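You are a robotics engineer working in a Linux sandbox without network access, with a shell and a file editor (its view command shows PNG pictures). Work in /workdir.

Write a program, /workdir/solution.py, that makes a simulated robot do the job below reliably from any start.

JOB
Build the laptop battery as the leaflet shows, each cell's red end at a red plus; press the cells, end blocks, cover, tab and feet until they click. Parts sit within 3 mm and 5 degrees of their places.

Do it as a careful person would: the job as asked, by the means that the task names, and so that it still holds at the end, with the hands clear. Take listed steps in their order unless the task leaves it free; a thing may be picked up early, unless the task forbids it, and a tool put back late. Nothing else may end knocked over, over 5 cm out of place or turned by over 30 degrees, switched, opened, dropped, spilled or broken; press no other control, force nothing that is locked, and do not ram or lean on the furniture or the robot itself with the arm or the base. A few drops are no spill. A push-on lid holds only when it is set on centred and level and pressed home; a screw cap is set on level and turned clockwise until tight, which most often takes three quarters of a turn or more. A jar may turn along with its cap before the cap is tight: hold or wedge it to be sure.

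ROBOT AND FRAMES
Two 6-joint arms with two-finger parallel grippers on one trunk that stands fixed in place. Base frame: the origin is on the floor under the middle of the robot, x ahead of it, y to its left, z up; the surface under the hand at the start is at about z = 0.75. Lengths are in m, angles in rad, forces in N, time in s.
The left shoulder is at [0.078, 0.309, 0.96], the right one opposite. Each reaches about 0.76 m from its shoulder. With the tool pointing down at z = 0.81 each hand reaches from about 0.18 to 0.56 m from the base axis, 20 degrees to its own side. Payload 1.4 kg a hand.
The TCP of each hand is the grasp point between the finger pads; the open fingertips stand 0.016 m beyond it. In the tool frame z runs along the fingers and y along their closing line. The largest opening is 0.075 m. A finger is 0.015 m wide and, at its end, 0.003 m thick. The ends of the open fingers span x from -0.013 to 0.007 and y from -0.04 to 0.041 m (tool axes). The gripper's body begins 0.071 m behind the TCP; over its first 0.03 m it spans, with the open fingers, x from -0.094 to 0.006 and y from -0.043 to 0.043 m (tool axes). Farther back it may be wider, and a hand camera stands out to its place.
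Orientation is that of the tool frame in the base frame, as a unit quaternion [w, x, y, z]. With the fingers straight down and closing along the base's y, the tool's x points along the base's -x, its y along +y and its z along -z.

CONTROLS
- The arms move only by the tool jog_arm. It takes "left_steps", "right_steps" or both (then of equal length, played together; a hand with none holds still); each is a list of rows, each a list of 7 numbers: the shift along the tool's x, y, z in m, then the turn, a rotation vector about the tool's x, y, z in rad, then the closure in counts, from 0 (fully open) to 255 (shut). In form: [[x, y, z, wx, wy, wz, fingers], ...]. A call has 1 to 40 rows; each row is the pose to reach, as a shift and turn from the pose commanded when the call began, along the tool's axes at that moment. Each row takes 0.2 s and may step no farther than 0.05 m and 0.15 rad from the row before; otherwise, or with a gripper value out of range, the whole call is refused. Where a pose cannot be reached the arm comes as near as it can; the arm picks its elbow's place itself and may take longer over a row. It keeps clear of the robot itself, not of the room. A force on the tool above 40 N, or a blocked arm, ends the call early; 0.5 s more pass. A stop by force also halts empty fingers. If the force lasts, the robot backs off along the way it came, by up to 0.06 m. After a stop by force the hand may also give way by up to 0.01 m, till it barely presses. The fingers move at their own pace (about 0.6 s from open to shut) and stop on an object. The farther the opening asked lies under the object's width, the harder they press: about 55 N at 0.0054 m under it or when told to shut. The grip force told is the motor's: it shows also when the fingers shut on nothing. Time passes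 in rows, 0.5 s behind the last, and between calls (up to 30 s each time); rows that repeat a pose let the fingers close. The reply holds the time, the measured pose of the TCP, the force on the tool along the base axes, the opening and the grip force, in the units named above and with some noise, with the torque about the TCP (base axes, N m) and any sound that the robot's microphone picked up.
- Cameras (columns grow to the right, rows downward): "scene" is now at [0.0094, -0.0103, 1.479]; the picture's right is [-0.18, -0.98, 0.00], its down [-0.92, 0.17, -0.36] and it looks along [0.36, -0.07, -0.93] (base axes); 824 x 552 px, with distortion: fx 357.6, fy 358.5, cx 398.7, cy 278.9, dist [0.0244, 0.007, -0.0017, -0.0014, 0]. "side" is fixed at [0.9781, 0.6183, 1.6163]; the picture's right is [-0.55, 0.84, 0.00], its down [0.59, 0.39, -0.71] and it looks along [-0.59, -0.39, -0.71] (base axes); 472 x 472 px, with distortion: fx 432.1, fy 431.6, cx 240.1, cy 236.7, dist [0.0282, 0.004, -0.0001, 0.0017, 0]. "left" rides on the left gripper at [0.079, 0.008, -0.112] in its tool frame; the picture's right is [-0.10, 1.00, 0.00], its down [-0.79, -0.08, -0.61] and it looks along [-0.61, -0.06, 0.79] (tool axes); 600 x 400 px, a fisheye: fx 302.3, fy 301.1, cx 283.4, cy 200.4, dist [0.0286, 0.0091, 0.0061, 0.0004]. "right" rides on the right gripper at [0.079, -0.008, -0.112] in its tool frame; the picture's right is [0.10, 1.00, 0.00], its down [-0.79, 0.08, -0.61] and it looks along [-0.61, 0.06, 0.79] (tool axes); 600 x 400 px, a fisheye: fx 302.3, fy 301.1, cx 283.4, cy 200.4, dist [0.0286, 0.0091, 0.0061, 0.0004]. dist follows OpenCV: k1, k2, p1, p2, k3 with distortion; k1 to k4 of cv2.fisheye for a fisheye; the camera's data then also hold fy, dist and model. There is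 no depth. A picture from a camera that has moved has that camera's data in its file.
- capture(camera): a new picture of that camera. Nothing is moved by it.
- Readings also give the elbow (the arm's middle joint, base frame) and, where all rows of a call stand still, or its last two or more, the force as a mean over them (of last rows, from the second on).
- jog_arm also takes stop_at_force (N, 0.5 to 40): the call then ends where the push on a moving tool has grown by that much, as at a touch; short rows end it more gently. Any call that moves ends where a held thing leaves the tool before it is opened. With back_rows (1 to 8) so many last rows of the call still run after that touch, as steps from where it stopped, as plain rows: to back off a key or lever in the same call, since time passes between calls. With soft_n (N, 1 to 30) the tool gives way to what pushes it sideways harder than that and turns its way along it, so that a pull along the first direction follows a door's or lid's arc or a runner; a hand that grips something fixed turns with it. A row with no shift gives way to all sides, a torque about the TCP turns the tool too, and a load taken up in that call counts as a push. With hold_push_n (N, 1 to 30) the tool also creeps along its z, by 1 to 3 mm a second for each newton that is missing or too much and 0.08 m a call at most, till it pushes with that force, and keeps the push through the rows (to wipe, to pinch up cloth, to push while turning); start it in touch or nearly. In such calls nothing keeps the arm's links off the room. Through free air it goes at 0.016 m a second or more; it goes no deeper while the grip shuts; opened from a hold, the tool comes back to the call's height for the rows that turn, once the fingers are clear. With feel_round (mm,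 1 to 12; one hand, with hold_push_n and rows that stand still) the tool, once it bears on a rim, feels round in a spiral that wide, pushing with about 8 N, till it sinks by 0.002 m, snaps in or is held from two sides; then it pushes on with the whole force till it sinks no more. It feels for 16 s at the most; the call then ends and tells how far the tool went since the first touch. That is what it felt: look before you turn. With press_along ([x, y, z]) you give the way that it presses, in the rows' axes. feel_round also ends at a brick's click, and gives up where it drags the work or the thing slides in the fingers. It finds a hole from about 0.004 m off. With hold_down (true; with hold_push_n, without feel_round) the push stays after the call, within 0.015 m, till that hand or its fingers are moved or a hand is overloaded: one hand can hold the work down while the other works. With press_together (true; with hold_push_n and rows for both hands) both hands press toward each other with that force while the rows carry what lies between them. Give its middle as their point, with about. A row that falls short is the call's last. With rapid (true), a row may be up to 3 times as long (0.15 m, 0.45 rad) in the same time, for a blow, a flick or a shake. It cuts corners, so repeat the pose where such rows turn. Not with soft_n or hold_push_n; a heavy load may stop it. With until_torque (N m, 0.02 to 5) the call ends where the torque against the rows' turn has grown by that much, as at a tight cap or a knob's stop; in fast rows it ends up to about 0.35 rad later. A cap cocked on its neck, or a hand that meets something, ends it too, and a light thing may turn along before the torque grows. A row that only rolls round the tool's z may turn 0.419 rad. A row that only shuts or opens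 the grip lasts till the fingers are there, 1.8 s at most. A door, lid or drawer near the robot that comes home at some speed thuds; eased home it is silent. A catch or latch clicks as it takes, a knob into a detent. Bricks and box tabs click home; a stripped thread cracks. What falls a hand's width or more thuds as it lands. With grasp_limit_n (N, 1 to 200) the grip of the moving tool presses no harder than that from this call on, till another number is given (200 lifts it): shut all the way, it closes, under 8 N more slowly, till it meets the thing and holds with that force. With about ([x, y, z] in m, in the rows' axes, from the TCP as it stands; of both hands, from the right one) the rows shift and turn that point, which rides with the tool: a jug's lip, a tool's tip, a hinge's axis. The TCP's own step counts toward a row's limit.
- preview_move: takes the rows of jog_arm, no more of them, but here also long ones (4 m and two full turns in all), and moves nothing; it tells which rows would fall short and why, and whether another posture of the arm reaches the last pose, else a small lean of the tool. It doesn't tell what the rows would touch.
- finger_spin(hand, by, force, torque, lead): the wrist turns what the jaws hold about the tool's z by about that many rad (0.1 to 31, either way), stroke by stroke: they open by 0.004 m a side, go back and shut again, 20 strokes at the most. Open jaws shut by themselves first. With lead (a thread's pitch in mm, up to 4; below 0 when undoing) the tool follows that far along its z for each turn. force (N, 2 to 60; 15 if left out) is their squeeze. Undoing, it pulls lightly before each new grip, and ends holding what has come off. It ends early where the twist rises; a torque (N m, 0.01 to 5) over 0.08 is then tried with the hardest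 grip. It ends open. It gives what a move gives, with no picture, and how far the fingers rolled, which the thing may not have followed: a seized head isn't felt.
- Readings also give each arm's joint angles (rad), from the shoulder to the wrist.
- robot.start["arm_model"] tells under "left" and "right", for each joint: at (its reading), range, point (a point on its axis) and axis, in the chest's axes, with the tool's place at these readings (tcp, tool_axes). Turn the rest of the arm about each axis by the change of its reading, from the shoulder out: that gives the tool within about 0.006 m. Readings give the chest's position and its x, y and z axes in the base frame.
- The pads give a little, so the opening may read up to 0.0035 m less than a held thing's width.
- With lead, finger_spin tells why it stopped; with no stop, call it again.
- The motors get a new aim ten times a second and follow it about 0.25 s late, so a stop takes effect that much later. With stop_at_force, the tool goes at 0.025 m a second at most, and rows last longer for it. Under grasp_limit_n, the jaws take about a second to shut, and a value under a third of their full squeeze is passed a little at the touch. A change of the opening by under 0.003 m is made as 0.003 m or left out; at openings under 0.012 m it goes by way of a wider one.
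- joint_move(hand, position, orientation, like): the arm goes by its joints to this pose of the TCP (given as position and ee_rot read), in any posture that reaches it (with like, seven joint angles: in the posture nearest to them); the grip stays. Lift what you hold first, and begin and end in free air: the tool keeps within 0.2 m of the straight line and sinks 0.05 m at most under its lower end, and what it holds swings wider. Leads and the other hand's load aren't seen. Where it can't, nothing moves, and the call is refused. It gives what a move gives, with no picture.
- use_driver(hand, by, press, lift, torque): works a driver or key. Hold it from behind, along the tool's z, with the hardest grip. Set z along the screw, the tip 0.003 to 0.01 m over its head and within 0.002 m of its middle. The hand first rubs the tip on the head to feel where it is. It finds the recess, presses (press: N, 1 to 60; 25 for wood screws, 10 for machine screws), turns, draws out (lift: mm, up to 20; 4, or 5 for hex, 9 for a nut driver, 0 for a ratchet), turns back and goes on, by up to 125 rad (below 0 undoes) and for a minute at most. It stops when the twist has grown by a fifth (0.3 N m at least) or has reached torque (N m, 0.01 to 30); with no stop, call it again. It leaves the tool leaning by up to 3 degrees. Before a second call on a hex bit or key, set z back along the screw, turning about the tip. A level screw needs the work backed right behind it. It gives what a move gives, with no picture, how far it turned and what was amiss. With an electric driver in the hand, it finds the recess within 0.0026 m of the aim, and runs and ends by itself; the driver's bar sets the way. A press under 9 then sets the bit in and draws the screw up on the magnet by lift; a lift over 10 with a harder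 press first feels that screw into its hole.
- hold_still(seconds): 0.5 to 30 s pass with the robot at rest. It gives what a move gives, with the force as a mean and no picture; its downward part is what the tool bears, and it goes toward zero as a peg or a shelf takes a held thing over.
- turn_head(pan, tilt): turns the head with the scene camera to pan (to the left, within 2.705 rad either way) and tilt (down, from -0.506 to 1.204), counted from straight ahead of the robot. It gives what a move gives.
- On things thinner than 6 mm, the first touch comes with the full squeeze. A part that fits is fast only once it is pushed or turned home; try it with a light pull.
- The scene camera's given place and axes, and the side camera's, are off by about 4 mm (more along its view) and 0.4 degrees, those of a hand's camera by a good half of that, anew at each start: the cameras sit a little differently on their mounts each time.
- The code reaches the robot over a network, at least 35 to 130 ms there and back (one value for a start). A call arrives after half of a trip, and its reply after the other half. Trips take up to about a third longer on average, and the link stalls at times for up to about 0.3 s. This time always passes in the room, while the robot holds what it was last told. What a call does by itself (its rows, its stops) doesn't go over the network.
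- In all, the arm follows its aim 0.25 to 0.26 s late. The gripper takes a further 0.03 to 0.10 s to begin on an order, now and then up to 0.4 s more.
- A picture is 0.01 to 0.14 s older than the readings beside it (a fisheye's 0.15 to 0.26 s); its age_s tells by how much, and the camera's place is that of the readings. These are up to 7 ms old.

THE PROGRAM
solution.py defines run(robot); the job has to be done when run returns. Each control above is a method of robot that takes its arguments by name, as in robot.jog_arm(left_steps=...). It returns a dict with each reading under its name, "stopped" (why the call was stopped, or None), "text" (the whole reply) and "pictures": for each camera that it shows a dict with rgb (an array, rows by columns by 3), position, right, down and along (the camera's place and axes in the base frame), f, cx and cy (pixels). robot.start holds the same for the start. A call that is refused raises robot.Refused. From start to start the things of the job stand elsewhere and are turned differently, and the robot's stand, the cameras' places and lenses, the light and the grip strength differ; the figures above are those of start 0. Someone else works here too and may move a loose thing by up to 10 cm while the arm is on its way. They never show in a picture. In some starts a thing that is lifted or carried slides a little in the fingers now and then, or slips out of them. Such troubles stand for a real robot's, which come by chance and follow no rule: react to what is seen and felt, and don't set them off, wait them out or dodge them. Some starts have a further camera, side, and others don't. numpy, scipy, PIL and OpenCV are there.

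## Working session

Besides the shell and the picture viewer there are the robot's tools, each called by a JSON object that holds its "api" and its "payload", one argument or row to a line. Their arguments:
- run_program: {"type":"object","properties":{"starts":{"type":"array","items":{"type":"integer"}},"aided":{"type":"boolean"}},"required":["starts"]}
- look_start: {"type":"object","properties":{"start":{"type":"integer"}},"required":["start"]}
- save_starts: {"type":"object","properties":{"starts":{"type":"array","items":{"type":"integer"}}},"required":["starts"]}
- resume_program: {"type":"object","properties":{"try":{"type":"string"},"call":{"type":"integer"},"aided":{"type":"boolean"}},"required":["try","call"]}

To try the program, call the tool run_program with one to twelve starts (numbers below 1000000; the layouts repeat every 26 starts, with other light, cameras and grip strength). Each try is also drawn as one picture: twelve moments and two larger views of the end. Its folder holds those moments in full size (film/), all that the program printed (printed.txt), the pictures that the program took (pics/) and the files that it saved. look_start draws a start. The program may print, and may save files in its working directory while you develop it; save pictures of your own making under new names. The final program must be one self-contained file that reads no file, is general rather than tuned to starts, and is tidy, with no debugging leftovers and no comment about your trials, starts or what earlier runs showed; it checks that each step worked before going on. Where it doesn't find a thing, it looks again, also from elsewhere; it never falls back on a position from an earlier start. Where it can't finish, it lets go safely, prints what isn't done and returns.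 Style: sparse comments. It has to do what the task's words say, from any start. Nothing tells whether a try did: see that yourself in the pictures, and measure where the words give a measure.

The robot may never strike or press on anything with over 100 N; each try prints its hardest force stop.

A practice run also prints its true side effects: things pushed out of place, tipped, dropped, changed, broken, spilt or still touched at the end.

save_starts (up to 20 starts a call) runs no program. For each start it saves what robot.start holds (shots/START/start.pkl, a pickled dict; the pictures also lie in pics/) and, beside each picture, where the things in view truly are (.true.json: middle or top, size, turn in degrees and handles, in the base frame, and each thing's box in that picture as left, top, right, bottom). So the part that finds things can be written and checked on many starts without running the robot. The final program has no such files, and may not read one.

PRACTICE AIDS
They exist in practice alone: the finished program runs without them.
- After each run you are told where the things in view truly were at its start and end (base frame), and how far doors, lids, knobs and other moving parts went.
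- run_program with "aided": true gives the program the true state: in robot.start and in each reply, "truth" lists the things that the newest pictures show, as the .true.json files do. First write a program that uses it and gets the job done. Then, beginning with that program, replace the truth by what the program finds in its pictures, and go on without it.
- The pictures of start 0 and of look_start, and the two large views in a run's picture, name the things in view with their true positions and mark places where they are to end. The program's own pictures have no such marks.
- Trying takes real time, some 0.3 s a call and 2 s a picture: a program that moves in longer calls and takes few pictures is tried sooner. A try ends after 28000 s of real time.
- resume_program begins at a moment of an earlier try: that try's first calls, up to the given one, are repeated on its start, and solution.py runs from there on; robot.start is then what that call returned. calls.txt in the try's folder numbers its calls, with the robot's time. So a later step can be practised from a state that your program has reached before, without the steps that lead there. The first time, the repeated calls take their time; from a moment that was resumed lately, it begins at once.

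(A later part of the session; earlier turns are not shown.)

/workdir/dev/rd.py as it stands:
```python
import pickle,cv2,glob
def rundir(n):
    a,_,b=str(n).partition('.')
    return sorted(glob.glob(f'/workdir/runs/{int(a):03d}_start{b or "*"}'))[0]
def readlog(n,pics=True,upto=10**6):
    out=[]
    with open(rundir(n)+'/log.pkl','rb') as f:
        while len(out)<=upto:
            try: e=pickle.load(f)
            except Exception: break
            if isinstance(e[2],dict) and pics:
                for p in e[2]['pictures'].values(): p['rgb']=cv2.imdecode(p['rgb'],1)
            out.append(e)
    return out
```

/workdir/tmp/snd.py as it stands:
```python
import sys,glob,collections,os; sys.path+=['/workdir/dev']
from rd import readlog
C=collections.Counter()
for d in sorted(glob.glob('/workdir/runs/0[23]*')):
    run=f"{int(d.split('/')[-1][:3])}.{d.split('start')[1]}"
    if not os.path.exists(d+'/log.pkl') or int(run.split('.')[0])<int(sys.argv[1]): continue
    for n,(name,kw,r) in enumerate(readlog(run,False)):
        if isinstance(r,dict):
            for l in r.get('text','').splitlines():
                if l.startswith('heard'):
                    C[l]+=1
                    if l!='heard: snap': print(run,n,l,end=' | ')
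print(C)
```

{"api": "run_program", "payload": {
  "starts": [154,180,175,186,162,174,177,179,178,183,185,189],
  "aided": true
}}

```text
start 154: the program ran to its end; ended at 1211 s after 650 calls; force stops 0; side effects: none; picture: runs/049_start154/film.png
truly, at the start (base frame, m): red protection board middle [0.513, -0.213, 0.769], turned -90.0 degrees; yellow thermal cutout middle [0.363, -0.408, 0.759], turned -141.0 degrees; green round cell middle [0.355, 0.234, 0.769], turned -89.0 degrees; green round cell middle [0.357, 0.138, 0.769], turned 91.0 degrees; green round cell middle [0.413, 0.235, 0.769], turned 91.0 degrees; green round cell middle [0.415, 0.139, 0.769], turned -89.0 degrees; green round cell middle [0.507, 0.227, 0.769], turned -105.0 degrees; green round cell middle [0.473, 0.141, 0.769], turned -89.0 degrees; blue contact block middle [0.415, -0.315, 0.767], turned 75.0 degrees; white charge gauge middle [0.304, -0.173, 0.763], turned -39.0 degrees; black battery cover middle [0.361, -0.044, 0.768], turned -89.0 degrees; orange release tab middle [0.339, -0.262, 0.765], turned 145.0 degrees; grey battery foot middle [0.598, -0.406, 0.755], turned 127.0 degrees; grey battery foot middle [0.536, -0.033, 0.761], turned -92.0 degrees; battery leaflet middle [0.447, 0.543, 0.883], turned -69.0 degrees; top key middle [0.571, 0.319, 0.774], slid to -0.0 (shut 0.0, open 0.002)
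truly, at the end (base frame, m): red protection board middle [0.458, -0.012, 0.772], turned -89.0 degrees; yellow thermal cutout middle [0.459, -0.11, 0.772], turned -89.0 degrees; green round cell middle [0.476, -0.041, 0.772], turned -89.0 degrees; green round cell middle [0.443, -0.111, 0.772], turned -89.0 degrees; green round cell middle [0.441, -0.042, 0.772], turned -89.0 degrees; green round cell middle [0.475, 0.028, 0.772], turned -89.0 degrees; green round cell middle [0.44, 0.027, 0.772], turned -89.0 degrees; green round cell middle [0.477, -0.11, 0.772], turned -89.0 degrees; blue contact block middle [0.461, -0.157, 0.773], turned 91.0 degrees; white charge gauge middle [0.456, 0.074, 0.773], turned 91.0 degrees; black battery cover middle [0.459, -0.042, 0.779], turned -89.0 degrees; orange release tab middle [0.472, -0.041, 0.79], turned 91.0 degrees; grey battery foot middle [0.46, -0.124, 0.79], turned 91.0 degrees; grey battery foot middle [0.457, 0.04, 0.79], turned 91.0 degrees; battery leaflet middle [0.447, 0.543, 0.883], turned -69.0 degrees; top key middle [0.571, 0.319, 0.774], slid to -0.0 (shut 0.0, open 0.002)
truly, parts that move: top key slides from 0 (shut) to 2 (open) mm: -0 at the start, -0 to -0 on the way, -0 at the end; pgup key slides from 0 (shut) to 2 (open) mm: -0 at the start, -0 to -0 on the way, -0 at the end; f five key slides from 0 (shut) to 2 (open) mm: -0 at the start, -0 to -0 on the way, -0 at the end; f four key slides from 0 (shut) to 2 (open) mm: -0 at the start, -0 to -0 on the way, -0 at the end; louder button slides from 0 (shut) to 1 (open) mm: -0 at the start, -0 to -0 on the way, -0 at the end; quieter button slides from 0 (shut) to 1 (open) mm: -0 at the start, -0 to -0 on the way, -0 at the end; f one key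 slides from 0 (shut) to 2 (open) mm: -0 at the start, -0 to -0 on the way, -0 at the end; f two key slides from 0 (shut) to 2 (open) mm: -0 at the start, -0 to -0 on the way, -0 at the end
Trouble: the left foot is not seated
Trouble: the left foot is not seated
Trouble: the right foot does not go in
The battery is built.
calls 650 sim s 1211 MB 191 real s 1502 cpu s 161

start 180: the program ran to its end; ended at 1331 s after 654 calls; force stops 0; side effects: none; picture: runs/049_start180/film.png
truly, at the start (base frame, m): red protection board middle [0.513, -0.213, 0.769], turned -90.0 degrees; yellow thermal cutout middle [0.363, -0.408, 0.759], turned -141.0 degrees; green round cell middle [0.355, 0.234, 0.769], turned -89.0 degrees; green round cell middle [0.357, 0.138, 0.769], turned 91.0 degrees; green round cell middle [0.413, 0.235, 0.769], turned 91.0 degrees; green round cell middle [0.415, 0.139, 0.769], turned -89.0 degrees; green round cell middle [0.507, 0.227, 0.769], turned -105.0 degrees; green round cell middle [0.473, 0.14, 0.769], turned -89.0 degrees; blue contact block middle [0.415, -0.315, 0.767], turned 75.0 degrees; white charge gauge middle [0.304, -0.173, 0.763], turned -39.0 degrees; black battery cover middle [0.361, -0.044, 0.768], turned -89.0 degrees; orange release tab middle [0.339, -0.262, 0.765], turned 145.0 degrees; grey battery foot middle [0.598, -0.406, 0.755], turned 127.0 degrees; grey battery foot middle [0.536, -0.033, 0.761], turned -92.0 degrees; battery leaflet middle [0.447, 0.543, 0.883], turned -69.0 degrees; battery mat board middle [0.419, -0.043, 0.758], turned -89.0 degrees
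truly, at the end (base frame, m): red protection board middle [0.458, -0.012, 0.772], turned -89.0 degrees; yellow thermal cutout middle [0.461, -0.11, 0.772], turned -88.0 degrees; green round cell middle [0.477, -0.11, 0.772], turned -89.0 degrees; green round cell middle [0.443, -0.111, 0.772], turned -90.0 degrees; green round cell middle [0.441, -0.042, 0.772], turned -89.0 degrees; green round cell middle [0.475, 0.027, 0.772], turned -89.0 degrees; green round cell middle [0.44, 0.027, 0.772], turned -89.0 degrees; green round cell middle [0.476, -0.041, 0.772], turned -89.0 degrees; blue contact block middle [0.461, -0.157, 0.773], turned 91.0 degrees; white charge gauge middle [0.456, 0.074, 0.773], turned 92.0 degrees; black battery cover middle [0.459, -0.042, 0.779], turned -89.0 degrees; orange release tab middle [0.472, -0.042, 0.79], turned 93.0 degrees; grey battery foot middle [0.46, -0.124, 0.79], turned -89.0 degrees; grey battery foot middle [0.457, 0.04, 0.79], turned -90.0 degrees; battery leaflet middle [0.447, 0.543, 0.883], turned -69.0 degrees; top key middle [0.572, 0.319, 0.774], slid to -0.0 (shut 0.0, open 0.002)
truly, parts that move: top key slides from 0 (shut) to 2 (open) mm: -0 at the start, -0 to -0 on the way, -0 at the end; pgup key slides from 0 (shut) to 2 (open) mm: -0 at the start, -0 to -0 on the way, -0 at the end; f six key slides from 0 (shut) to 2 (open) mm: -0 at the start, -0 to -0 on the way, -0 at the end; f five key slides from 0 (shut) to 2 (open) mm: -0 at the start, -0 to -0 on the way, -0 at the end; f four key slides from 0 (shut) to 2 (open) mm: -0 at the start, -0 to -0 on the way, -0 at the end; louder button slides from 0 (shut) to 1 (open) mm: -0 at the start, -0 to -0 on the way, -0 at the end; quieter button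 slides from 0 (shut) to 1 (open) mm: -0 at the start, -0 to -0 on the way, -0 at the end; f two key slides from 0 (shut) to 2 (open) mm: -0 at the start, -0 to -0 on the way, -0 at the end
Trouble: the left arm stopped short: stopped in row 4 (left hand): the held thing left the tool; the commanded pose is now the measured one
Trouble: the foot is not under the fingers
Trouble: the right foot does not go in
The battery is built.
calls 654 sim s 1331 MB 190 real s 1666 cpu s 267

start 175: the program ran to its end; ended at 1167 s after 632 calls; force stops 2, the hardest at 42 N; side effects: none; picture: runs/049_start175/film.png
truly, at the start (base frame, m): red protection board middle [0.429, -0.423, 0.768], turned -89.0 degrees; yellow thermal cutout middle [0.511, -0.279, 0.769], turned -169.0 degrees; green round cell middle [0.53, 0.163, 0.771], turned 61.0 degrees; green round cell middle [0.52, 0.082, 0.769], turned 84.0 degrees; green round cell middle [0.588, 0.171, 0.769], turned 84.0 degrees; green round cell middle [0.578, 0.076, 0.769], turned -96.0 degrees; green round cell middle [0.638, 0.181, 0.771], turned -133.0 degrees; green round cell middle [0.636, 0.07, 0.769], turned -96.0 degrees; blue contact block middle [0.587, -0.445, 0.757], turned -110.0 degrees; white charge gauge middle [0.484, -0.442, 0.757], turned -119.0 degrees; black battery cover middle [0.502, -0.1, 0.768], turned -96.0 degrees; orange release tab middle [0.42, -0.188, 0.755], turned -128.0 degrees; grey battery foot middle [0.531, -0.386, 0.765], turned 109.0 degrees; grey battery foot middle [0.661, -0.207, 0.763], turned 126.0 degrees; battery leaflet middle [0.657, 0.47, 0.883], turned -76.0 degrees; battery mat board middle [0.56, -0.105, 0.758], turned -96.0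 degrees
truly, at the end (base frame, m): red protection board middle [0.603, -0.081, 0.772], turned 84.0 degrees; yellow thermal cutout middle [0.594, -0.178, 0.772], turned -95.0 degrees; green round cell middle [0.583, -0.109, 0.772], turned -96.0 degrees; green round cell middle [0.618, -0.113, 0.772], turned -96.0 degrees; green round cell middle [0.611, -0.181, 0.772], turned -96.0 degrees; green round cell middle [0.625, -0.044, 0.772], turned -95.0 degrees; green round cell middle [0.576, -0.178, 0.772], turned -96.0 degrees; green round cell middle [0.59, -0.04, 0.772], turned -96.0 degrees; blue contact block middle [0.589, -0.226, 0.773], turned -97.0 degrees; white charge gauge middle [0.612, 0.004, 0.773], turned -97.0 degrees; black battery cover middle [0.601, -0.111, 0.779], turned -96.0 degrees; orange release tab middle [0.613, -0.112, 0.79], turned -96.0 degrees; grey battery foot middle [0.609, -0.029, 0.79], turned 82.0 degrees; grey battery foot middle [0.592, -0.192, 0.79], turned 83.0 degrees
truly, parts that move: f five key slides from 0 (shut) to 2 (open) mm: -0 at the start, -0 to -0 on the way, -0 at the end; louder button slides from 0 (shut) to 1 (open) mm: -0 at the start, -0 to -0 on the way, -0 at the end; quieter button slides from 0 (shut) to 1 (open) mm: -0 at the start, -0 to -0 on the way, -0 at the end; fan wheel turns from 0 (shut) to 360 (open) degrees: -0 at the start, -0 to -0 on the way, -0 at the end; f one key slides from 0 (shut) to 2 (open) mm: -0 at the start, -0 to -0 on the way, -0 at the end; f two key slides from 0 (shut) to 2 (open) mm: -0 at the start, -0 to -0 on the way, -0 at the end; f four key slides from 0 (shut) to 2 (open) mm: -0 at the start, -0 to -0 on the way, -0 at the end; f six key slides from 0 (shut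) to 2 (open) mm: -0 at the start, -0 to -0 on the way, -0 at the end
Trouble: the cell 4 is not seated
Trouble: the right arm stopped short: stopped in row 9 (right hand): the held thing left the tool; the commanded pose is now the measured one
Trouble: the grasp of the foot failed
The battery is built.
calls 632 sim s 1167 MB 199 real s 1453 cpu s 114

start 186: the program ran to its end; ended at 895 s after 491 calls; force stops 0; side effects: none; picture: runs/049_start186/film.png
truly, at the start (base frame, m): red protection board middle [0.629, -0.16, 0.769], turned -89.0 degrees; yellow thermal cutout middle [0.578, -0.222, 0.769], turned -21.0 degrees; green round cell middle [0.396, 0.284, 0.769], turned -76.0 degrees; green round cell middle [0.418, 0.19, 0.769], turned 104.0 degrees; green round cell middle [0.452, 0.297, 0.769], turned 104.0 degrees; green round cell middle [0.475, 0.204, 0.769], turned -76.0 degrees; green round cell middle [0.54, 0.33, 0.769], turned -109.0 degrees; green round cell middle [0.531, 0.217, 0.769], turned -76.0 degrees; blue contact block middle [0.411, -0.064, 0.762], turned -104.0 degrees; white charge gauge middle [0.476, -0.178, 0.767], turned 107.0 degrees; black battery cover middle [0.461, 0.013, 0.768], turned -76.0 degrees; orange release tab middle [0.559, -0.338, 0.755], turned -18.0 degrees; grey battery foot middle [0.651, -0.004, 0.758], turned -80.0 degrees; grey battery foot middle [0.686, -0.316, 0.755], turned -133.0 degrees; battery mat board middle [0.517, 0.027, 0.758], turned -76.0 degrees; grey battery shell middle [0.556, 0.036, 0.768], turned -76.0 degrees
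truly, at the end (base frame, m): red protection board middle [0.55, 0.065, 0.772], turned -76.0 degrees; yellow thermal cutout middle [0.573, -0.03, 0.772], turned -77.0 degrees; green round cell middle [0.59, -0.027, 0.772], turned -76.0 degrees; green round cell middle [0.557, -0.035, 0.772], turned -77.0 degrees; green round cell middle [0.54, 0.032, 0.772], turned -76.0 degrees; green round cell middle [0.574, 0.04, 0.772], turned -77.0 degrees; green round cell middle [0.524, 0.099, 0.772], turned -76.0 degrees; green round cell middle [0.558, 0.107, 0.772], turned -76.0 degrees; blue contact block middle [0.584, -0.076, 0.773], turned -76.0 degrees; white charge gauge middle [0.53, 0.148, 0.773], turned 104.0 degrees; black battery cover middle [0.557, 0.036, 0.779], turned -77.0 degrees; orange release tab middle [0.57, 0.039, 0.79], turned -77.0 degrees; grey battery foot middle [0.538, 0.116, 0.79], turned -76.0 degrees; grey battery foot middle [0.576, -0.044, 0.79], turned -78.0 degrees; battery leaflet middle [0.419, 0.605, 0.883], turned -56.0 degrees; top key middle [0.589, 0.413, 0.774], slid to -0.0 (shut 0.0, open 0.002)
truly, parts that move: top key slides from 0 (shut) to 2 (open) mm: -0 at the start, -0 to -0 on the way, -0 at the end; brk key slides from 0 (shut) to 2 (open) mm: -0 at the start, -0 to -0 on the way, -0 at the end; power button slides from 0 (shut) to 1 (open) mm: -0 at the start, -0 to -0 on the way, -0 at the end; f five key slides from 0 (shut) to 2 (open) mm: -0 at the start, -0 to -0 on the way, -0 at the end; louder button slides from 0 (shut) to 1 (open) mm: -0 at the start, -0 to -0 on the way, -0 at the end; quieter button slides from 0 (shut) to 1 (open) mm: -0 at the start, -0 to -0 on the way, -0 at the end; f two key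 slides from 0 (shut) to 2 (open) mm: -0 at the start, -0 to -0 on the way, -0 at the end; f one key slides from 0 (shut) to 2 (open) mm: -0 at the start, -0 to -0 on the way, -0 at the end
The battery is built.
calls 491 sim s 895 MB 186 real s 1087 cpu s 80

start 162: the program ran to its end; ended at 863 s after 476 calls; force stops 0; side effects: none; picture: runs/049_start162/film.png
truly, at the start (base frame, m): red protection board middle [0.65, -0.256, 0.769], turned -64.0 degrees; yellow thermal cutout middle [0.512, -0.189, 0.769], turned -125.0 degrees; green round cell middle [0.449, 0.261, 0.769], turned -85.0 degrees; green round cell middle [0.429, 0.151, 0.77], turned 24.0 degrees; green round cell middle [0.507, 0.266, 0.769], turned 95.0 degrees; green round cell middle [0.515, 0.171, 0.769], turned -85.0 degrees; green round cell middle [0.607, 0.339, 0.766], turned 159.0 degrees; green round cell middle [0.573, 0.176, 0.769], turned -85.0 degrees; blue contact block middle [0.469, -0.241, 0.767], turned -5.0 degrees; white charge gauge middle [0.492, -0.348, 0.763], turned -170.0 degrees; black battery cover middle [0.473, -0.016, 0.768], turned -85.0 degrees; orange release tab middle [0.452, -0.365, 0.755], turned 81.0 degrees; grey battery foot middle [0.588, -0.24, 0.765], turned -97.0 degrees; grey battery foot middle [0.458, -0.293, 0.765], turned -83.0 degrees; battery leaflet middle [0.52, 0.576, 0.883], turned -65.0 degrees; top key middle [0.659, 0.36, 0.774], slid to -0.0 (shut 0.0, open 0.002)
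truly, at the end (base frame, m): red protection board middle [0.569, 0.024, 0.772], turned 95.0 degrees; yellow thermal cutout middle [0.578, -0.075, 0.772], turned -85.0 degrees; green round cell middle [0.595, -0.074, 0.772], turned -86.0 degrees; green round cell middle [0.548, 0.06, 0.772], turned -85.0 degrees; green round cell middle [0.554, -0.008, 0.772], turned -85.0 degrees; green round cell middle [0.583, 0.063, 0.772], turned -86.0 degrees; green round cell middle [0.56, -0.077, 0.772], turned -86.0 degrees; green round cell middle [0.589, -0.005, 0.772], turned -86.0 degrees; blue contact block middle [0.582, -0.122, 0.773], turned -85.0 degrees; white charge gauge middle [0.562, 0.108, 0.773], turned 94.0 degrees; black battery cover middle [0.572, -0.007, 0.779], turned -85.0 degrees; orange release tab middle [0.585, -0.006, 0.79], turned 95.0 degrees; grey battery foot middle [0.578, -0.089, 0.79], turned -86.0 degrees; grey battery foot middle [0.565, 0.075, 0.79], turned -86.0 degrees; battery leaflet middle [0.52, 0.576, 0.883], turned -65.0 degrees
truly, parts that move: top key slides from 0 (shut) to 2 (open) mm: -0 at the start, -0 to -0 on the way, -0 at the end; brk key slides from 0 (shut) to 2 (open) mm: -0 at the start, -0 to -0 on the way, -0 at the end; power button slides from 0 (shut) to 1 (open) mm: -0 at the start, -0 to -0 on the way, -0 at the end; f five key slides from 0 (shut) to 2 (open) mm: -0 at the start, -0 to -0 on the way, -0 at the end; louder button slides from 0 (shut) to 1 (open) mm: -0 at the start, -0 to -0 on the way, -0 at the end; quieter button slides from 0 (shut) to 1 (open) mm: -0 at the start, -0 to -0 on the way, -0 at the end; fan wheel turns from 0 (shut) to 360 (open) degrees: -0 at the start, -0 to -0 on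 the way, -0 at the end; f two key slides from 0 (shut) to 2 (open) mm: -0 at the start, -0 to -0 on the way, -0 at the end
Trouble: the grasp of the cell failed
The battery is built.
calls 476 sim s 862 MB 174 real s 1082 cpu s 76

start 174: the program ran to its end; ended at 847 s after 455 calls; force stops 0; side effects: none; picture: runs/049_start174/film.png
truly, at the start (base frame, m): red protection board middle [0.596, -0.349, 0.759], turned -6.0 degrees; yellow thermal cutout middle [0.476, -0.369, 0.759], turned 43.0 degrees; green round cell middle [0.433, 0.283, 0.771], turned -172.0 degrees; green round cell middle [0.451, 0.169, 0.769], turned 96.0 degrees; green round cell middle [0.499, 0.27, 0.769], turned 96.0 degrees; green round cell middle [0.509, 0.175, 0.769], turned -84.0 degrees; green round cell middle [0.556, 0.306, 0.77], turned 131.0 degrees; green round cell middle [0.56, 0.233, 0.769], turned 5.0 degrees; blue contact block middle [0.636, -0.129, 0.767], turned -177.0 degrees; white charge gauge middle [0.529, -0.205, 0.767], turned 100.0 degrees; black battery cover middle [0.469, -0.012, 0.768], turned -84.0 degrees; orange release tab middle [0.534, -0.288, 0.765], turned 152.0 degrees; grey battery foot middle [0.588, -0.259, 0.765], turned 26.0 degrees; grey battery foot middle [0.412, -0.182, 0.755], turned -175.0 degrees; battery leaflet middle [0.509, 0.58, 0.883], turned -64.0 degrees
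truly, at the end (base frame, m): red protection board middle [0.565, 0.028, 0.772], turned 95.0 degrees; yellow thermal cutout middle [0.574, -0.07, 0.772], turned 96.0 degrees; green round cell middle [0.585, -0.001, 0.772], turned -84.0 degrees; green round cell middle [0.551, -0.004, 0.772], turned -85.0 degrees; green round cell middle [0.544, 0.065, 0.772], turned -84.0 degrees; green round cell middle [0.578, 0.068, 0.772], turned -85.0 degrees; green round cell middle [0.557, -0.073, 0.772], turned -85.0 degrees; green round cell middle [0.592, -0.069, 0.772], turned -85.0 degrees; blue contact block middle [0.579, -0.117, 0.773], turned 95.0 degrees; white charge gauge middle [0.556, 0.112, 0.773], turned 96.0 degrees; black battery cover middle [0.568, -0.002, 0.779], turned -84.0 degrees; orange release tab middle [0.581, -0.001, 0.79], turned 95.0 degrees; grey battery foot middle [0.576, -0.084, 0.79], turned 94.0 degrees; grey battery foot middle [0.56, 0.079, 0.79], turned -84.0 degrees; battery leaflet middle [0.509, 0.58, 0.883], turned -64.0 degrees
truly, parts that move: brk key slides from 0 (shut) to 2 (open) mm: -0 at the start, -0 to -0 on the way, -0 at the end; f five key slides from 0 (shut) to 2 (open) mm: -0 at the start, -0 to -0 on the way, -0 at the end; f four key slides from 0 (shut) to 2 (open) mm: -0 at the start, -0 to -0 on the way, -0 at the end; louder button slides from 0 (shut) to 1 (open) mm: -0 at the start, -0 to -0 on the way, -0 at the end; quieter button slides from 0 (shut) to 1 (open) mm: -0 at the start, -0 to -0 on the way, -0 at the end; f two key slides from 0 (shut) to 2 (open) mm: -0 at the start, -0 to -0 on the way, -0 at the end; f one key slides from 0 (shut) to 2 (open) mm: -0 at the start, -0 to -0 on the way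, -0 at the end; front left heat sink screw turns from 0 (shut) to 2320 (open) degrees: 0 at the start, 0 to 0 on the way, 0 at the end
The battery is built.
calls 455 sim s 847 MB 184 real s 1063 cpu s 66

start 177: the program ran to its end; ended at 860 s after 482 calls; force stops 1, the hardest at 40 N; side effects: none; picture: runs/049_start177/film.png
truly, at the start (base frame, m): red protection board middle [0.576, -0.393, 0.769], turned 39.0 degrees; yellow thermal cutout middle [0.389, -0.276, 0.765], turned 178.0 degrees; green round cell middle [0.432, 0.188, 0.769], turned 81.0 degrees; green round cell middle [0.461, 0.059, 0.769], turned 87.0 degrees; green round cell middle [0.523, 0.152, 0.769], turned 87.0 degrees; green round cell middle [0.519, 0.057, 0.769], turned -93.0 degrees; green round cell middle [0.61, 0.179, 0.769], turned -43.0 degrees; green round cell middle [0.598, 0.065, 0.769], turned 109.0 degrees; blue contact block middle [0.375, -0.463, 0.757], turned 61.0 degrees; white charge gauge middle [0.389, -0.168, 0.762], turned -89.0 degrees; black battery cover middle [0.453, -0.123, 0.768], turned -93.0 degrees; orange release tab middle [0.392, -0.362, 0.763], turned 22.0 degrees; grey battery foot middle [0.514, -0.481, 0.755], turned -157.0 degrees; grey battery foot middle [0.402, -0.325, 0.765], turned 176.0 degrees; battery leaflet middle [0.576, 0.458, 0.883], turned -73.0 degrees; battery mat board middle [0.511, -0.125, 0.758], turned -93.0 degrees
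truly, at the end (base frame, m): red protection board middle [0.552, -0.098, 0.772], turned 88.0 degrees; yellow thermal cutout middle [0.548, -0.195, 0.772], turned 87.0 degrees; green round cell middle [0.565, -0.197, 0.772], turned -93.0 degrees; green round cell middle [0.568, -0.128, 0.772], turned -93.0 degrees; green round cell middle [0.53, -0.195, 0.772], turned -94.0 degrees; green round cell middle [0.571, -0.059, 0.772], turned -93.0 degrees; green round cell middle [0.536, -0.057, 0.772], turned -93.0 degrees; green round cell middle [0.533, -0.126, 0.772], turned -93.0 degrees; blue contact block middle [0.545, -0.242, 0.773], turned -93.0 degrees; white charge gauge middle [0.555, -0.012, 0.773], turned -92.0 degrees; black battery cover middle [0.55, -0.127, 0.779], turned -93.0 degrees; orange release tab middle [0.563, -0.128, 0.79], turned -93.0 degrees; grey battery foot middle [0.554, -0.045, 0.79], turned -94.0 degrees; grey battery foot middle [0.547, -0.209, 0.79], turned 87.0 degrees; battery leaflet middle [0.576, 0.458, 0.883], turned -73.0 degrees
truly, parts that move: power button slides from 0 (shut) to 1 (open) mm: -0 at the start, -0 to -0 on the way, -0 at the end; f five key slides from 0 (shut) to 2 (open) mm: -0 at the start, -0 to -0 on the way, -0 at the end; louder button slides from 0 (shut) to 1 (open) mm: -0 at the start, -0 to -0 on the way, -0 at the end; quieter button slides from 0 (shut) to 1 (open) mm: -0 at the start, -0 to -0 on the way, -0 at the end; f one key slides from 0 (shut) to 2 (open) mm: -0 at the start, -0 to -0 on the way, -0 at the end; fan wheel turns from 0 (shut) to 360 (open) degrees: -0 at the start, -0 to -0 on the way, -0 at the end; f six key slides from 0 (shut) to 2 (open) mm: -0 at the start,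 -0 to -0 on the way, -0 at the end; num key slides from 0 (shut) to 2 (open) mm: -0 at the start, -0 to -0 on the way, -0 at the end
The battery is built.
calls 482 sim s 860 MB 187 real s 1066 cpu s 76

start 179: the program ran to its end; ended at 918 s after 503 calls; force stops 0; side effects: none; picture: runs/049_start179/film.png
truly, at the start (base frame, m): red protection board middle [0.468, -0.092, 0.769], turned 18.0 degrees; yellow thermal cutout middle [0.492, -0.276, 0.759], turned 154.0 degrees; green round cell middle [0.442, 0.367, 0.769], turned -85.0 degrees; green round cell middle [0.41, 0.278, 0.769], turned -10.0 degrees; green round cell middle [0.499, 0.371, 0.769], turned 95.0 degrees; green round cell middle [0.507, 0.275, 0.769], turned -85.0 degrees; green round cell middle [0.557, 0.376, 0.769], turned -85.0 degrees; green round cell middle [0.565, 0.28, 0.769], turned -85.0 degrees; blue contact block middle [0.452, -0.226, 0.767], turned 107.0 degrees; white charge gauge middle [0.537, -0.263, 0.757], turned -8.0 degrees; black battery cover middle [0.464, 0.09, 0.768], turned -85.0 degrees; orange release tab middle [0.431, -0.148, 0.763], turned 45.0 degrees; grey battery foot middle [0.652, 0.009, 0.758], turned -54.0 degrees; grey battery foot middle [0.584, -0.282, 0.755], turned 83.0 degrees; battery leaflet middle [0.517, 0.688, 0.883], turned -67.0 degrees; battery mat board middle [0.522, 0.094, 0.758], turned -85.0 degrees
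truly, at the end (base frame, m): red protection board middle [0.558, 0.126, 0.772], turned -85.0 degrees; yellow thermal cutout middle [0.567, 0.028, 0.772], turned 95.0 degrees; green round cell middle [0.538, 0.164, 0.772], turned -85.0 degrees; green round cell middle [0.573, 0.167, 0.772], turned -86.0 degrees; green round cell middle [0.549, 0.026, 0.772], turned -85.0 degrees; green round cell middle [0.578, 0.098, 0.772], turned -86.0 degrees; green round cell middle [0.544, 0.095, 0.772], turned -86.0 degrees; green round cell middle [0.584, 0.029, 0.772], turned -86.0 degrees; blue contact block middle [0.57, -0.019, 0.773], turned 96.0 degrees; white charge gauge middle [0.552, 0.212, 0.773], turned 95.0 degrees; black battery cover middle [0.561, 0.097, 0.779], turned -86.0 degrees; orange release tab middle [0.574, 0.098, 0.79], turned 94.0 degrees; grey battery foot middle [0.567, 0.015, 0.79], turned -86.0 degrees; grey battery foot middle [0.555, 0.178, 0.79], turned 94.0 degrees; battery leaflet middle [0.517, 0.688, 0.883], turned -67.0 degrees
truly, parts that move: f five key slides from 0 (shut) to 2 (open) mm: -0 at the start, -0 to -0 on the way, -0 at the end; f four key slides from 0 (shut) to 2 (open) mm: -0 at the start, -0 to -0 on the way, -0 at the end; louder button slides from 0 (shut) to 1 (open) mm: -0 at the start, -0 to -0 on the way, -0 at the end; quieter button slides from 0 (shut) to 1 (open) mm: -0 at the start, -0 to -0 on the way, -0 at the end; fan wheel turns from 0 (shut) to 360 (open) degrees: -0 at the start, -0 to -0 on the way, -0 at the end; front right heat sink screw turns from 0 (shut) to 2320 (open) degrees: 0 at the start, 0 to 0 on the way, 0 at the end; f two key slides from 0 (shut) to 2 (open) mm: -0 at the start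, -0 to -0 on the way, -0 at the end; mute button slides from 0 (shut) to 1 (open) mm: -0 at the start, -0 to -0 on the way, -0 at the end
The battery is built.
calls 503 sim s 918 MB 173 real s 1085 cpu s 78

start 178: the program ran to its end; ended at 924 s after 469 calls; force stops 0; side effects: none; picture: runs/049_start178/film.png
truly, at the start (base frame, m): red protection board middle [0.615, -0.104, 0.76], turned -100.0 degrees; yellow thermal cutout middle [0.381, -0.328, 0.769], turned -17.0 degrees; green round cell middle [0.518, 0.155, 0.769], turned -111.0 degrees; green round cell middle [0.474, 0.082, 0.769], turned 81.0 degrees; green round cell middle [0.546, 0.168, 0.769], turned 81.0 degrees; green round cell middle [0.531, 0.073, 0.769], turned -99.0 degrees; green round cell middle [0.603, 0.159, 0.769], turned -99.0 degrees; green round cell middle [0.588, 0.064, 0.769], turned -99.0 degrees; blue contact block middle [0.484, -0.48, 0.757], turned -83.0 degrees; white charge gauge middle [0.566, -0.438, 0.763], turned 86.0 degrees; black battery cover middle [0.445, -0.098, 0.768], turned -99.0 degrees; orange release tab middle [0.361, -0.263, 0.761], turned -145.0 degrees; grey battery foot middle [0.337, -0.457, 0.755], turned -166.0 degrees; grey battery foot middle [0.407, -0.468, 0.755], turned 71.0 degrees; battery mat board middle [0.502, -0.107, 0.758], turned -99.0 degrees; battery leaflet middle [0.633, 0.465, 0.883], turned -79.0 degrees
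truly, at the end (base frame, m): red protection board middle [0.547, -0.084, 0.772], turned -99.0 degrees; yellow thermal cutout middle [0.531, -0.181, 0.772], turned -100.0 degrees; green round cell middle [0.548, -0.184, 0.772], turned -99.0 degrees; green round cell middle [0.514, -0.179, 0.772], turned -100.0 degrees; green round cell middle [0.525, -0.111, 0.772], turned -100.0 degrees; green round cell middle [0.57, -0.048, 0.772], turned -99.0 degrees; green round cell middle [0.536, -0.042, 0.772], turned -99.0 degrees; green round cell middle [0.559, -0.116, 0.772], turned -99.0 degrees; blue contact block middle [0.523, -0.227, 0.773], turned 80.0 degrees; white charge gauge middle [0.56, 0.001, 0.773], turned 80.0 degrees; black battery cover middle [0.542, -0.113, 0.779], turned -99.0 degrees; orange release tab middle [0.555, -0.115, 0.79], turned -99.0 degrees; grey battery foot middle [0.555, -0.032, 0.79], turned -100.0 degrees; grey battery foot middle [0.529, -0.194, 0.79], turned 80.0 degrees; battery leaflet middle [0.633, 0.465, 0.883], turned -79.0 degrees
truly, parts that move: f five key slides from 0 (shut) to 2 (open) mm: -0 at the start, -0 to -0 on the way, -0 at the end; f four key slides from 0 (shut) to 2 (open) mm: -0 at the start, -0 to -0 on the way, -0 at the end; louder button slides from 0 (shut) to 1 (open) mm: -0 at the start, -0 to -0 on the way, -0 at the end; quieter button slides from 0 (shut) to 1 (open) mm: -0 at the start, -0 to -0 on the way, -0 at the end; fan wheel turns from 0 (shut) to 360 (open) degrees: -0 at the start, -0 to -0 on the way, -0 at the end; f one key slides from 0 (shut) to 2 (open) mm: -0 at the start, -0 to -0 on the way, -0 at the end; f six key slides from 0 (shut) to 2 (open) mm: -0 at the start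, -0 to -0 on the way, -0 at the end; power button slides from 0 (shut) to 1 (open) mm: -0 at the start, -0 to -0 on the way, -0 at the end
The battery is built.
calls 469 sim s 924 MB 187 real s 1180 cpu s 120

start 183: the program ran to its end; ended at 953 s after 511 calls; force stops 0; side effects: pack contacts on the floor; picture: runs/049_start183/film.png
truly, at the start (base frame, m): red protection board middle [0.522, -0.286, 0.769], turned -8.0 degrees; yellow thermal cutout middle [0.352, -0.237, 0.769], turned 107.0 degrees; green round cell middle [0.374, 0.28, 0.769], turned -88.0 degrees; green round cell middle [0.343, 0.181, 0.769], turned 86.0 degrees; green round cell middle [0.432, 0.281, 0.769], turned 92.0 degrees; green round cell middle [0.434, 0.185, 0.769], turned -88.0 degrees; green round cell middle [0.49, 0.283, 0.769], turned -88.0 degrees; green round cell middle [0.515, 0.189, 0.771], turned 150.0 degrees; blue contact block middle [0.433, -0.308, 0.767], turned 14.0 degrees; white charge gauge middle [0.316, -0.034, 0.757], turned 172.0 degrees; black battery cover middle [0.381, 0.002, 0.768], turned -88.0 degrees; orange release tab middle [0.471, -0.363, 0.755], turned 172.0 degrees; grey battery foot middle [0.313, 0.064, 0.755], turned 157.0 degrees; grey battery foot middle [0.439, -0.184, 0.765], turned -178.0 degrees; battery mat board middle [0.439, 0.004, 0.758], turned -88.0 degrees; num key middle [0.587, 0.264, 0.774], slid to -0.0 (shut 0.0, open 0.002)
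truly, at the end (base frame, m): red protection board middle [0.477, 0.035, 0.772], turned 92.0 degrees; yellow thermal cutout middle [0.479, -0.063, 0.772], turned 92.0 degrees; green round cell middle [0.493, 0.075, 0.772], turned -88.0 degrees; green round cell middle [0.463, -0.064, 0.772], turned -89.0 degrees; green round cell middle [0.461, 0.005, 0.772], turned -90.0 degrees; green round cell middle [0.495, 0.006, 0.772], turned -88.0 degrees; green round cell middle [0.867, -0.097, 0.77], turned -10.0 degrees; green round cell middle [0.459, 0.074, 0.772], turned -89.0 degrees; blue contact block middle [0.019, -0.493, 0.01], turned 109.0 degrees; white charge gauge middle [0.475, 0.121, 0.773], turned 91.0 degrees; black battery cover middle [0.478, 0.005, 0.779], turned -89.0 degrees; orange release tab middle [0.491, 0.005, 0.79], turned 91.0 degrees; grey battery foot middle [0.48, -0.077, 0.79], turned 90.0 degrees; grey battery foot middle [0.476, 0.087, 0.79], turned 91.0 degrees; battery leaflet middle [0.462, 0.59, 0.883], turned -68.0 degrees; top key middle [0.588, 0.366, 0.774], slid to -0.0 (shut 0.0, open 0.002)
truly, parts that move: num key slides from 0 (shut) to 2 (open) mm: -0 at the start, -0 to -0 on the way, -0 at the end; top key slides from 0 (shut) to 2 (open) mm: -0 at the start, -0 to -0 on the way, -0 at the end; prt key slides from 0 (shut) to 2 (open) mm: -0 at the start, -0 to -0 on the way, -0 at the end; f five key slides from 0 (shut) to 2 (open) mm: -0 at the start, -0 to -0 on the way, -0 at the end; f four key slides from 0 (shut) to 2 (open) mm: -0 at the start, -0 to -0 on the way, -0 at the end; louder button slides from 0 (shut) to 1 (open) mm: -0 at the start, -0 to -0 on the way, -0 at the end; quieter button slides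 from 0 (shut) to 1 (open) mm: -0 at the start, -0 to -0 on the way, -0 at the end; f two key slides from 0 (shut) to 2 (open) mm: -0 at the start, -0 to -0 on the way, -0 at the end
Trouble: the cell 6 is not seated
The battery is built.
calls 511 sim s 953 MB 180 real s 1280 cpu s 83

start 185: the program ran to its end; ended at 835 s after 457 calls; force stops 0; side effects: none; picture: runs/049_start185/film.png
truly, at the start (base frame, m): red protection board middle [0.476, -0.202, 0.769], turned -86.0 degrees; yellow thermal cutout middle [0.361, -0.244, 0.759], turned -62.0 degrees; green round cell middle [0.343, 0.296, 0.769], turned -82.0 degrees; green round cell middle [0.356, 0.201, 0.769], turned 98.0 degrees; green round cell middle [0.4, 0.304, 0.769], turned 98.0 degrees; green round cell middle [0.414, 0.209, 0.769], turned -82.0 degrees; green round cell middle [0.458, 0.312, 0.769], turned -82.0 degrees; green round cell middle [0.493, 0.233, 0.769], turned 119.0 degrees; blue contact block middle [0.388, -0.354, 0.757], turned 178.0 degrees; white charge gauge middle [0.463, -0.319, 0.757], turned 176.0 degrees; black battery cover middle [0.356, 0.005, 0.768], turned 106.0 degrees; orange release tab middle [0.407, -0.158, 0.765], turned -77.0 degrees; grey battery foot middle [0.56, -0.033, 0.762], turned 99.0 degrees; grey battery foot middle [0.368, -0.167, 0.765], turned -87.0 degrees; battery leaflet middle [0.397, 0.614, 0.883], turned -62.0 degrees; battery mat board middle [0.439, 0.029, 0.758], turned -82.0 degrees
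truly, at the end (base frame, m): red protection board middle [0.475, 0.064, 0.772], turned 98.0 degrees; yellow thermal cutout middle [0.489, -0.033, 0.772], turned -82.0 degrees; green round cell middle [0.496, 0.037, 0.772], turned -82.0 degrees; green round cell middle [0.462, 0.032, 0.772], turned -82.0 degrees; green round cell middle [0.452, 0.1, 0.772], turned -82.0 degrees; green round cell middle [0.487, 0.105, 0.772], turned -81.0 degrees; green round cell middle [0.506, -0.032, 0.772], turned -81.0 degrees; green round cell middle [0.472, -0.036, 0.772], turned -82.0 degrees; blue contact block middle [0.495, -0.08, 0.773], turned 97.0 degrees; white charge gauge middle [0.463, 0.149, 0.773], turned -83.0 degrees; black battery cover middle [0.479, 0.034, 0.779], turned -82.0 degrees; orange release tab middle [0.492, 0.036, 0.79], turned -82.0 degrees; grey battery foot middle [0.49, -0.047, 0.79], turned -83.0 degrees; grey battery foot middle [0.468, 0.116, 0.79], turned -83.0 degrees; battery leaflet middle [0.397, 0.614, 0.883], turned -62.0 degrees; top key middle [0.548, 0.406, 0.774], slid to -0.0 (shut 0.0, open 0.002)
truly, parts that move: top key slides from 0 (shut) to 2 (open) mm: -0 at the start, -0 to -0 on the way, -0 at the end; prt key slides from 0 (shut) to 2 (open) mm: -0 at the start, -0 to -0 on the way, -0 at the end; scr key slides from 0 (shut) to 2 (open) mm: -0 at the start, -0 to -0 on the way, -0 at the end; power button slides from 0 (shut) to 1 (open) mm: -0 at the start, -0 to -0 on the way, -0 at the end; f five key slides from 0 (shut) to 2 (open) mm: -0 at the start, -0 to -0 on the way, -0 at the end; louder button slides from 0 (shut) to 1 (open) mm: -0 at the start, -0 to -0 on the way, -0 at the end; quieter button slides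 from 0 (shut) to 1 (open) mm: -0 at the start, -0 to -0 on the way, -0 at the end; fan wheel turns from 0 (shut) to 360 (open) degrees: -0 at the start, -0 to -0 on the way, -0 at the end
The battery is built.
calls 457 sim s 835 MB 181 real s 1093 cpu s 70

start 189: the program ran to its end; ended at 761 s after 407 calls; force stops 0; side effects: none; picture: runs/049_start189/film.png
truly, at the start (base frame, m): red protection board middle [0.419, -0.426, 0.759], turned 10.0 degrees; yellow thermal cutout middle [0.493, -0.105, 0.765], turned -157.0 degrees; green round cell middle [0.345, 0.212, 0.769], turned -95.0 degrees; green round cell middle [0.337, 0.116, 0.769], turned 85.0 degrees; green round cell middle [0.403, 0.207, 0.769], turned 85.0 degrees; green round cell middle [0.395, 0.112, 0.769], turned -95.0 degrees; green round cell middle [0.495, 0.187, 0.769], turned 81.0 degrees; green round cell middle [0.453, 0.107, 0.769], turned -95.0 degrees; blue contact block middle [0.292, -0.406, 0.757], turned 22.0 degrees; white charge gauge middle [0.252, -0.192, 0.757], turned -13.0 degrees; black battery cover middle [0.322, -0.065, 0.768], turned -95.0 degrees; orange release tab middle [0.275, -0.274, 0.765], turned -66.0 degrees; grey battery foot middle [0.266, -0.347, 0.765], turned 95.0 degrees; grey battery foot middle [0.494, -0.158, 0.755], turned 12.0 degrees; battery mat board middle [0.38, -0.07, 0.758], turned -95.0 degrees; grey battery shell middle [0.42, -0.073, 0.768], turned -95.0 degrees
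truly, at the end (base frame, m): red protection board middle [0.423, -0.043, 0.772], turned 85.0 degrees; yellow thermal cutout middle [0.415, -0.141, 0.772], turned -95.0 degrees; green round cell middle [0.437, -0.075, 0.772], turned -94.0 degrees; green round cell middle [0.408, -0.003, 0.772], turned -95.0 degrees; green round cell middle [0.397, -0.14, 0.772], turned -95.0 degrees; green round cell middle [0.443, -0.006, 0.772], turned -94.0 degrees; green round cell middle [0.403, -0.072, 0.772], turned -95.0 degrees; green round cell middle [0.431, -0.143, 0.772], turned -96.0 degrees; blue contact block middle [0.41, -0.188, 0.773], turned 85.0 degrees; white charge gauge middle [0.429, 0.042, 0.773], turned 85.0 degrees; black battery cover middle [0.42, -0.073, 0.779], turned -95.0 degrees; orange release tab middle [0.433, -0.074, 0.79], turned 86.0 degrees; grey battery foot middle [0.427, 0.009, 0.79], turned -95.0 degrees; grey battery foot middle [0.413, -0.155, 0.79], turned 86.0 degrees; battery leaflet middle [0.468, 0.51, 0.883], turned -75.0 degrees; copper heat sink middle [0.566, -0.319, 0.766], turned -97.0 degrees
truly, parts that move: top key slides from 0 (shut) to 2 (open) mm: -0 at the start, -0 to -0 on the way, -0 at the end; power button slides from 0 (shut) to 1 (open) mm: -0 at the start, -0 to -0 on the way, -0 at the end; f five key slides from 0 (shut) to 2 (open) mm: -0 at the start, -0 to -0 on the way, -0 at the end; louder button slides from 0 (shut) to 1 (open) mm: -0 at the start, -0 to -0 on the way, -0 at the end; quieter button slides from 0 (shut) to 1 (open) mm: -0 at the start, -0 to -0 on the way, -0 at the end; f one key slides from 0 (shut) to 2 (open) mm: -0 at the start, -0 to -0 on the way, -0 at the end; f two key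 slides from 0 (shut) to 2 (open) mm: -0 at the start, -0 to -0 on the way, -0 at the end; fan wheel turns from 0 (shut) to 360 (open) degrees: -0 at the start, -0 to -0 on the way, -0 at the end
The battery is built.
calls 407 sim s 761 MB 175 real s 1025 cpu s 63
```

```bash
cd /workdir && grep -n "=====\|TROUBLE" runs/049_start183/dbg.txt | cut -c1-100 | tr '\n' ';'; python3 tmp/snd.py 49 2>&1 | tail -8
```

```text
27:20 ===== gauge ;53:50 ===== contact block ;78:79 ===== cell 1 ;104:109 ===== cell 2 ;129:133 ===== cell 3 ;154:161 ===== cell 4 ;179:188 ===== cell 5 ;204:213 ===== cell 6 ;227:237 TROUBLE the cell 6 is not seated ;323:347 ===== board ;348:371 ===== cutout ;371:392 ===== cover ;398:417 ===== left foot ;420:447 ===== right foot ;445:483 ===== tab ;Counter()
```

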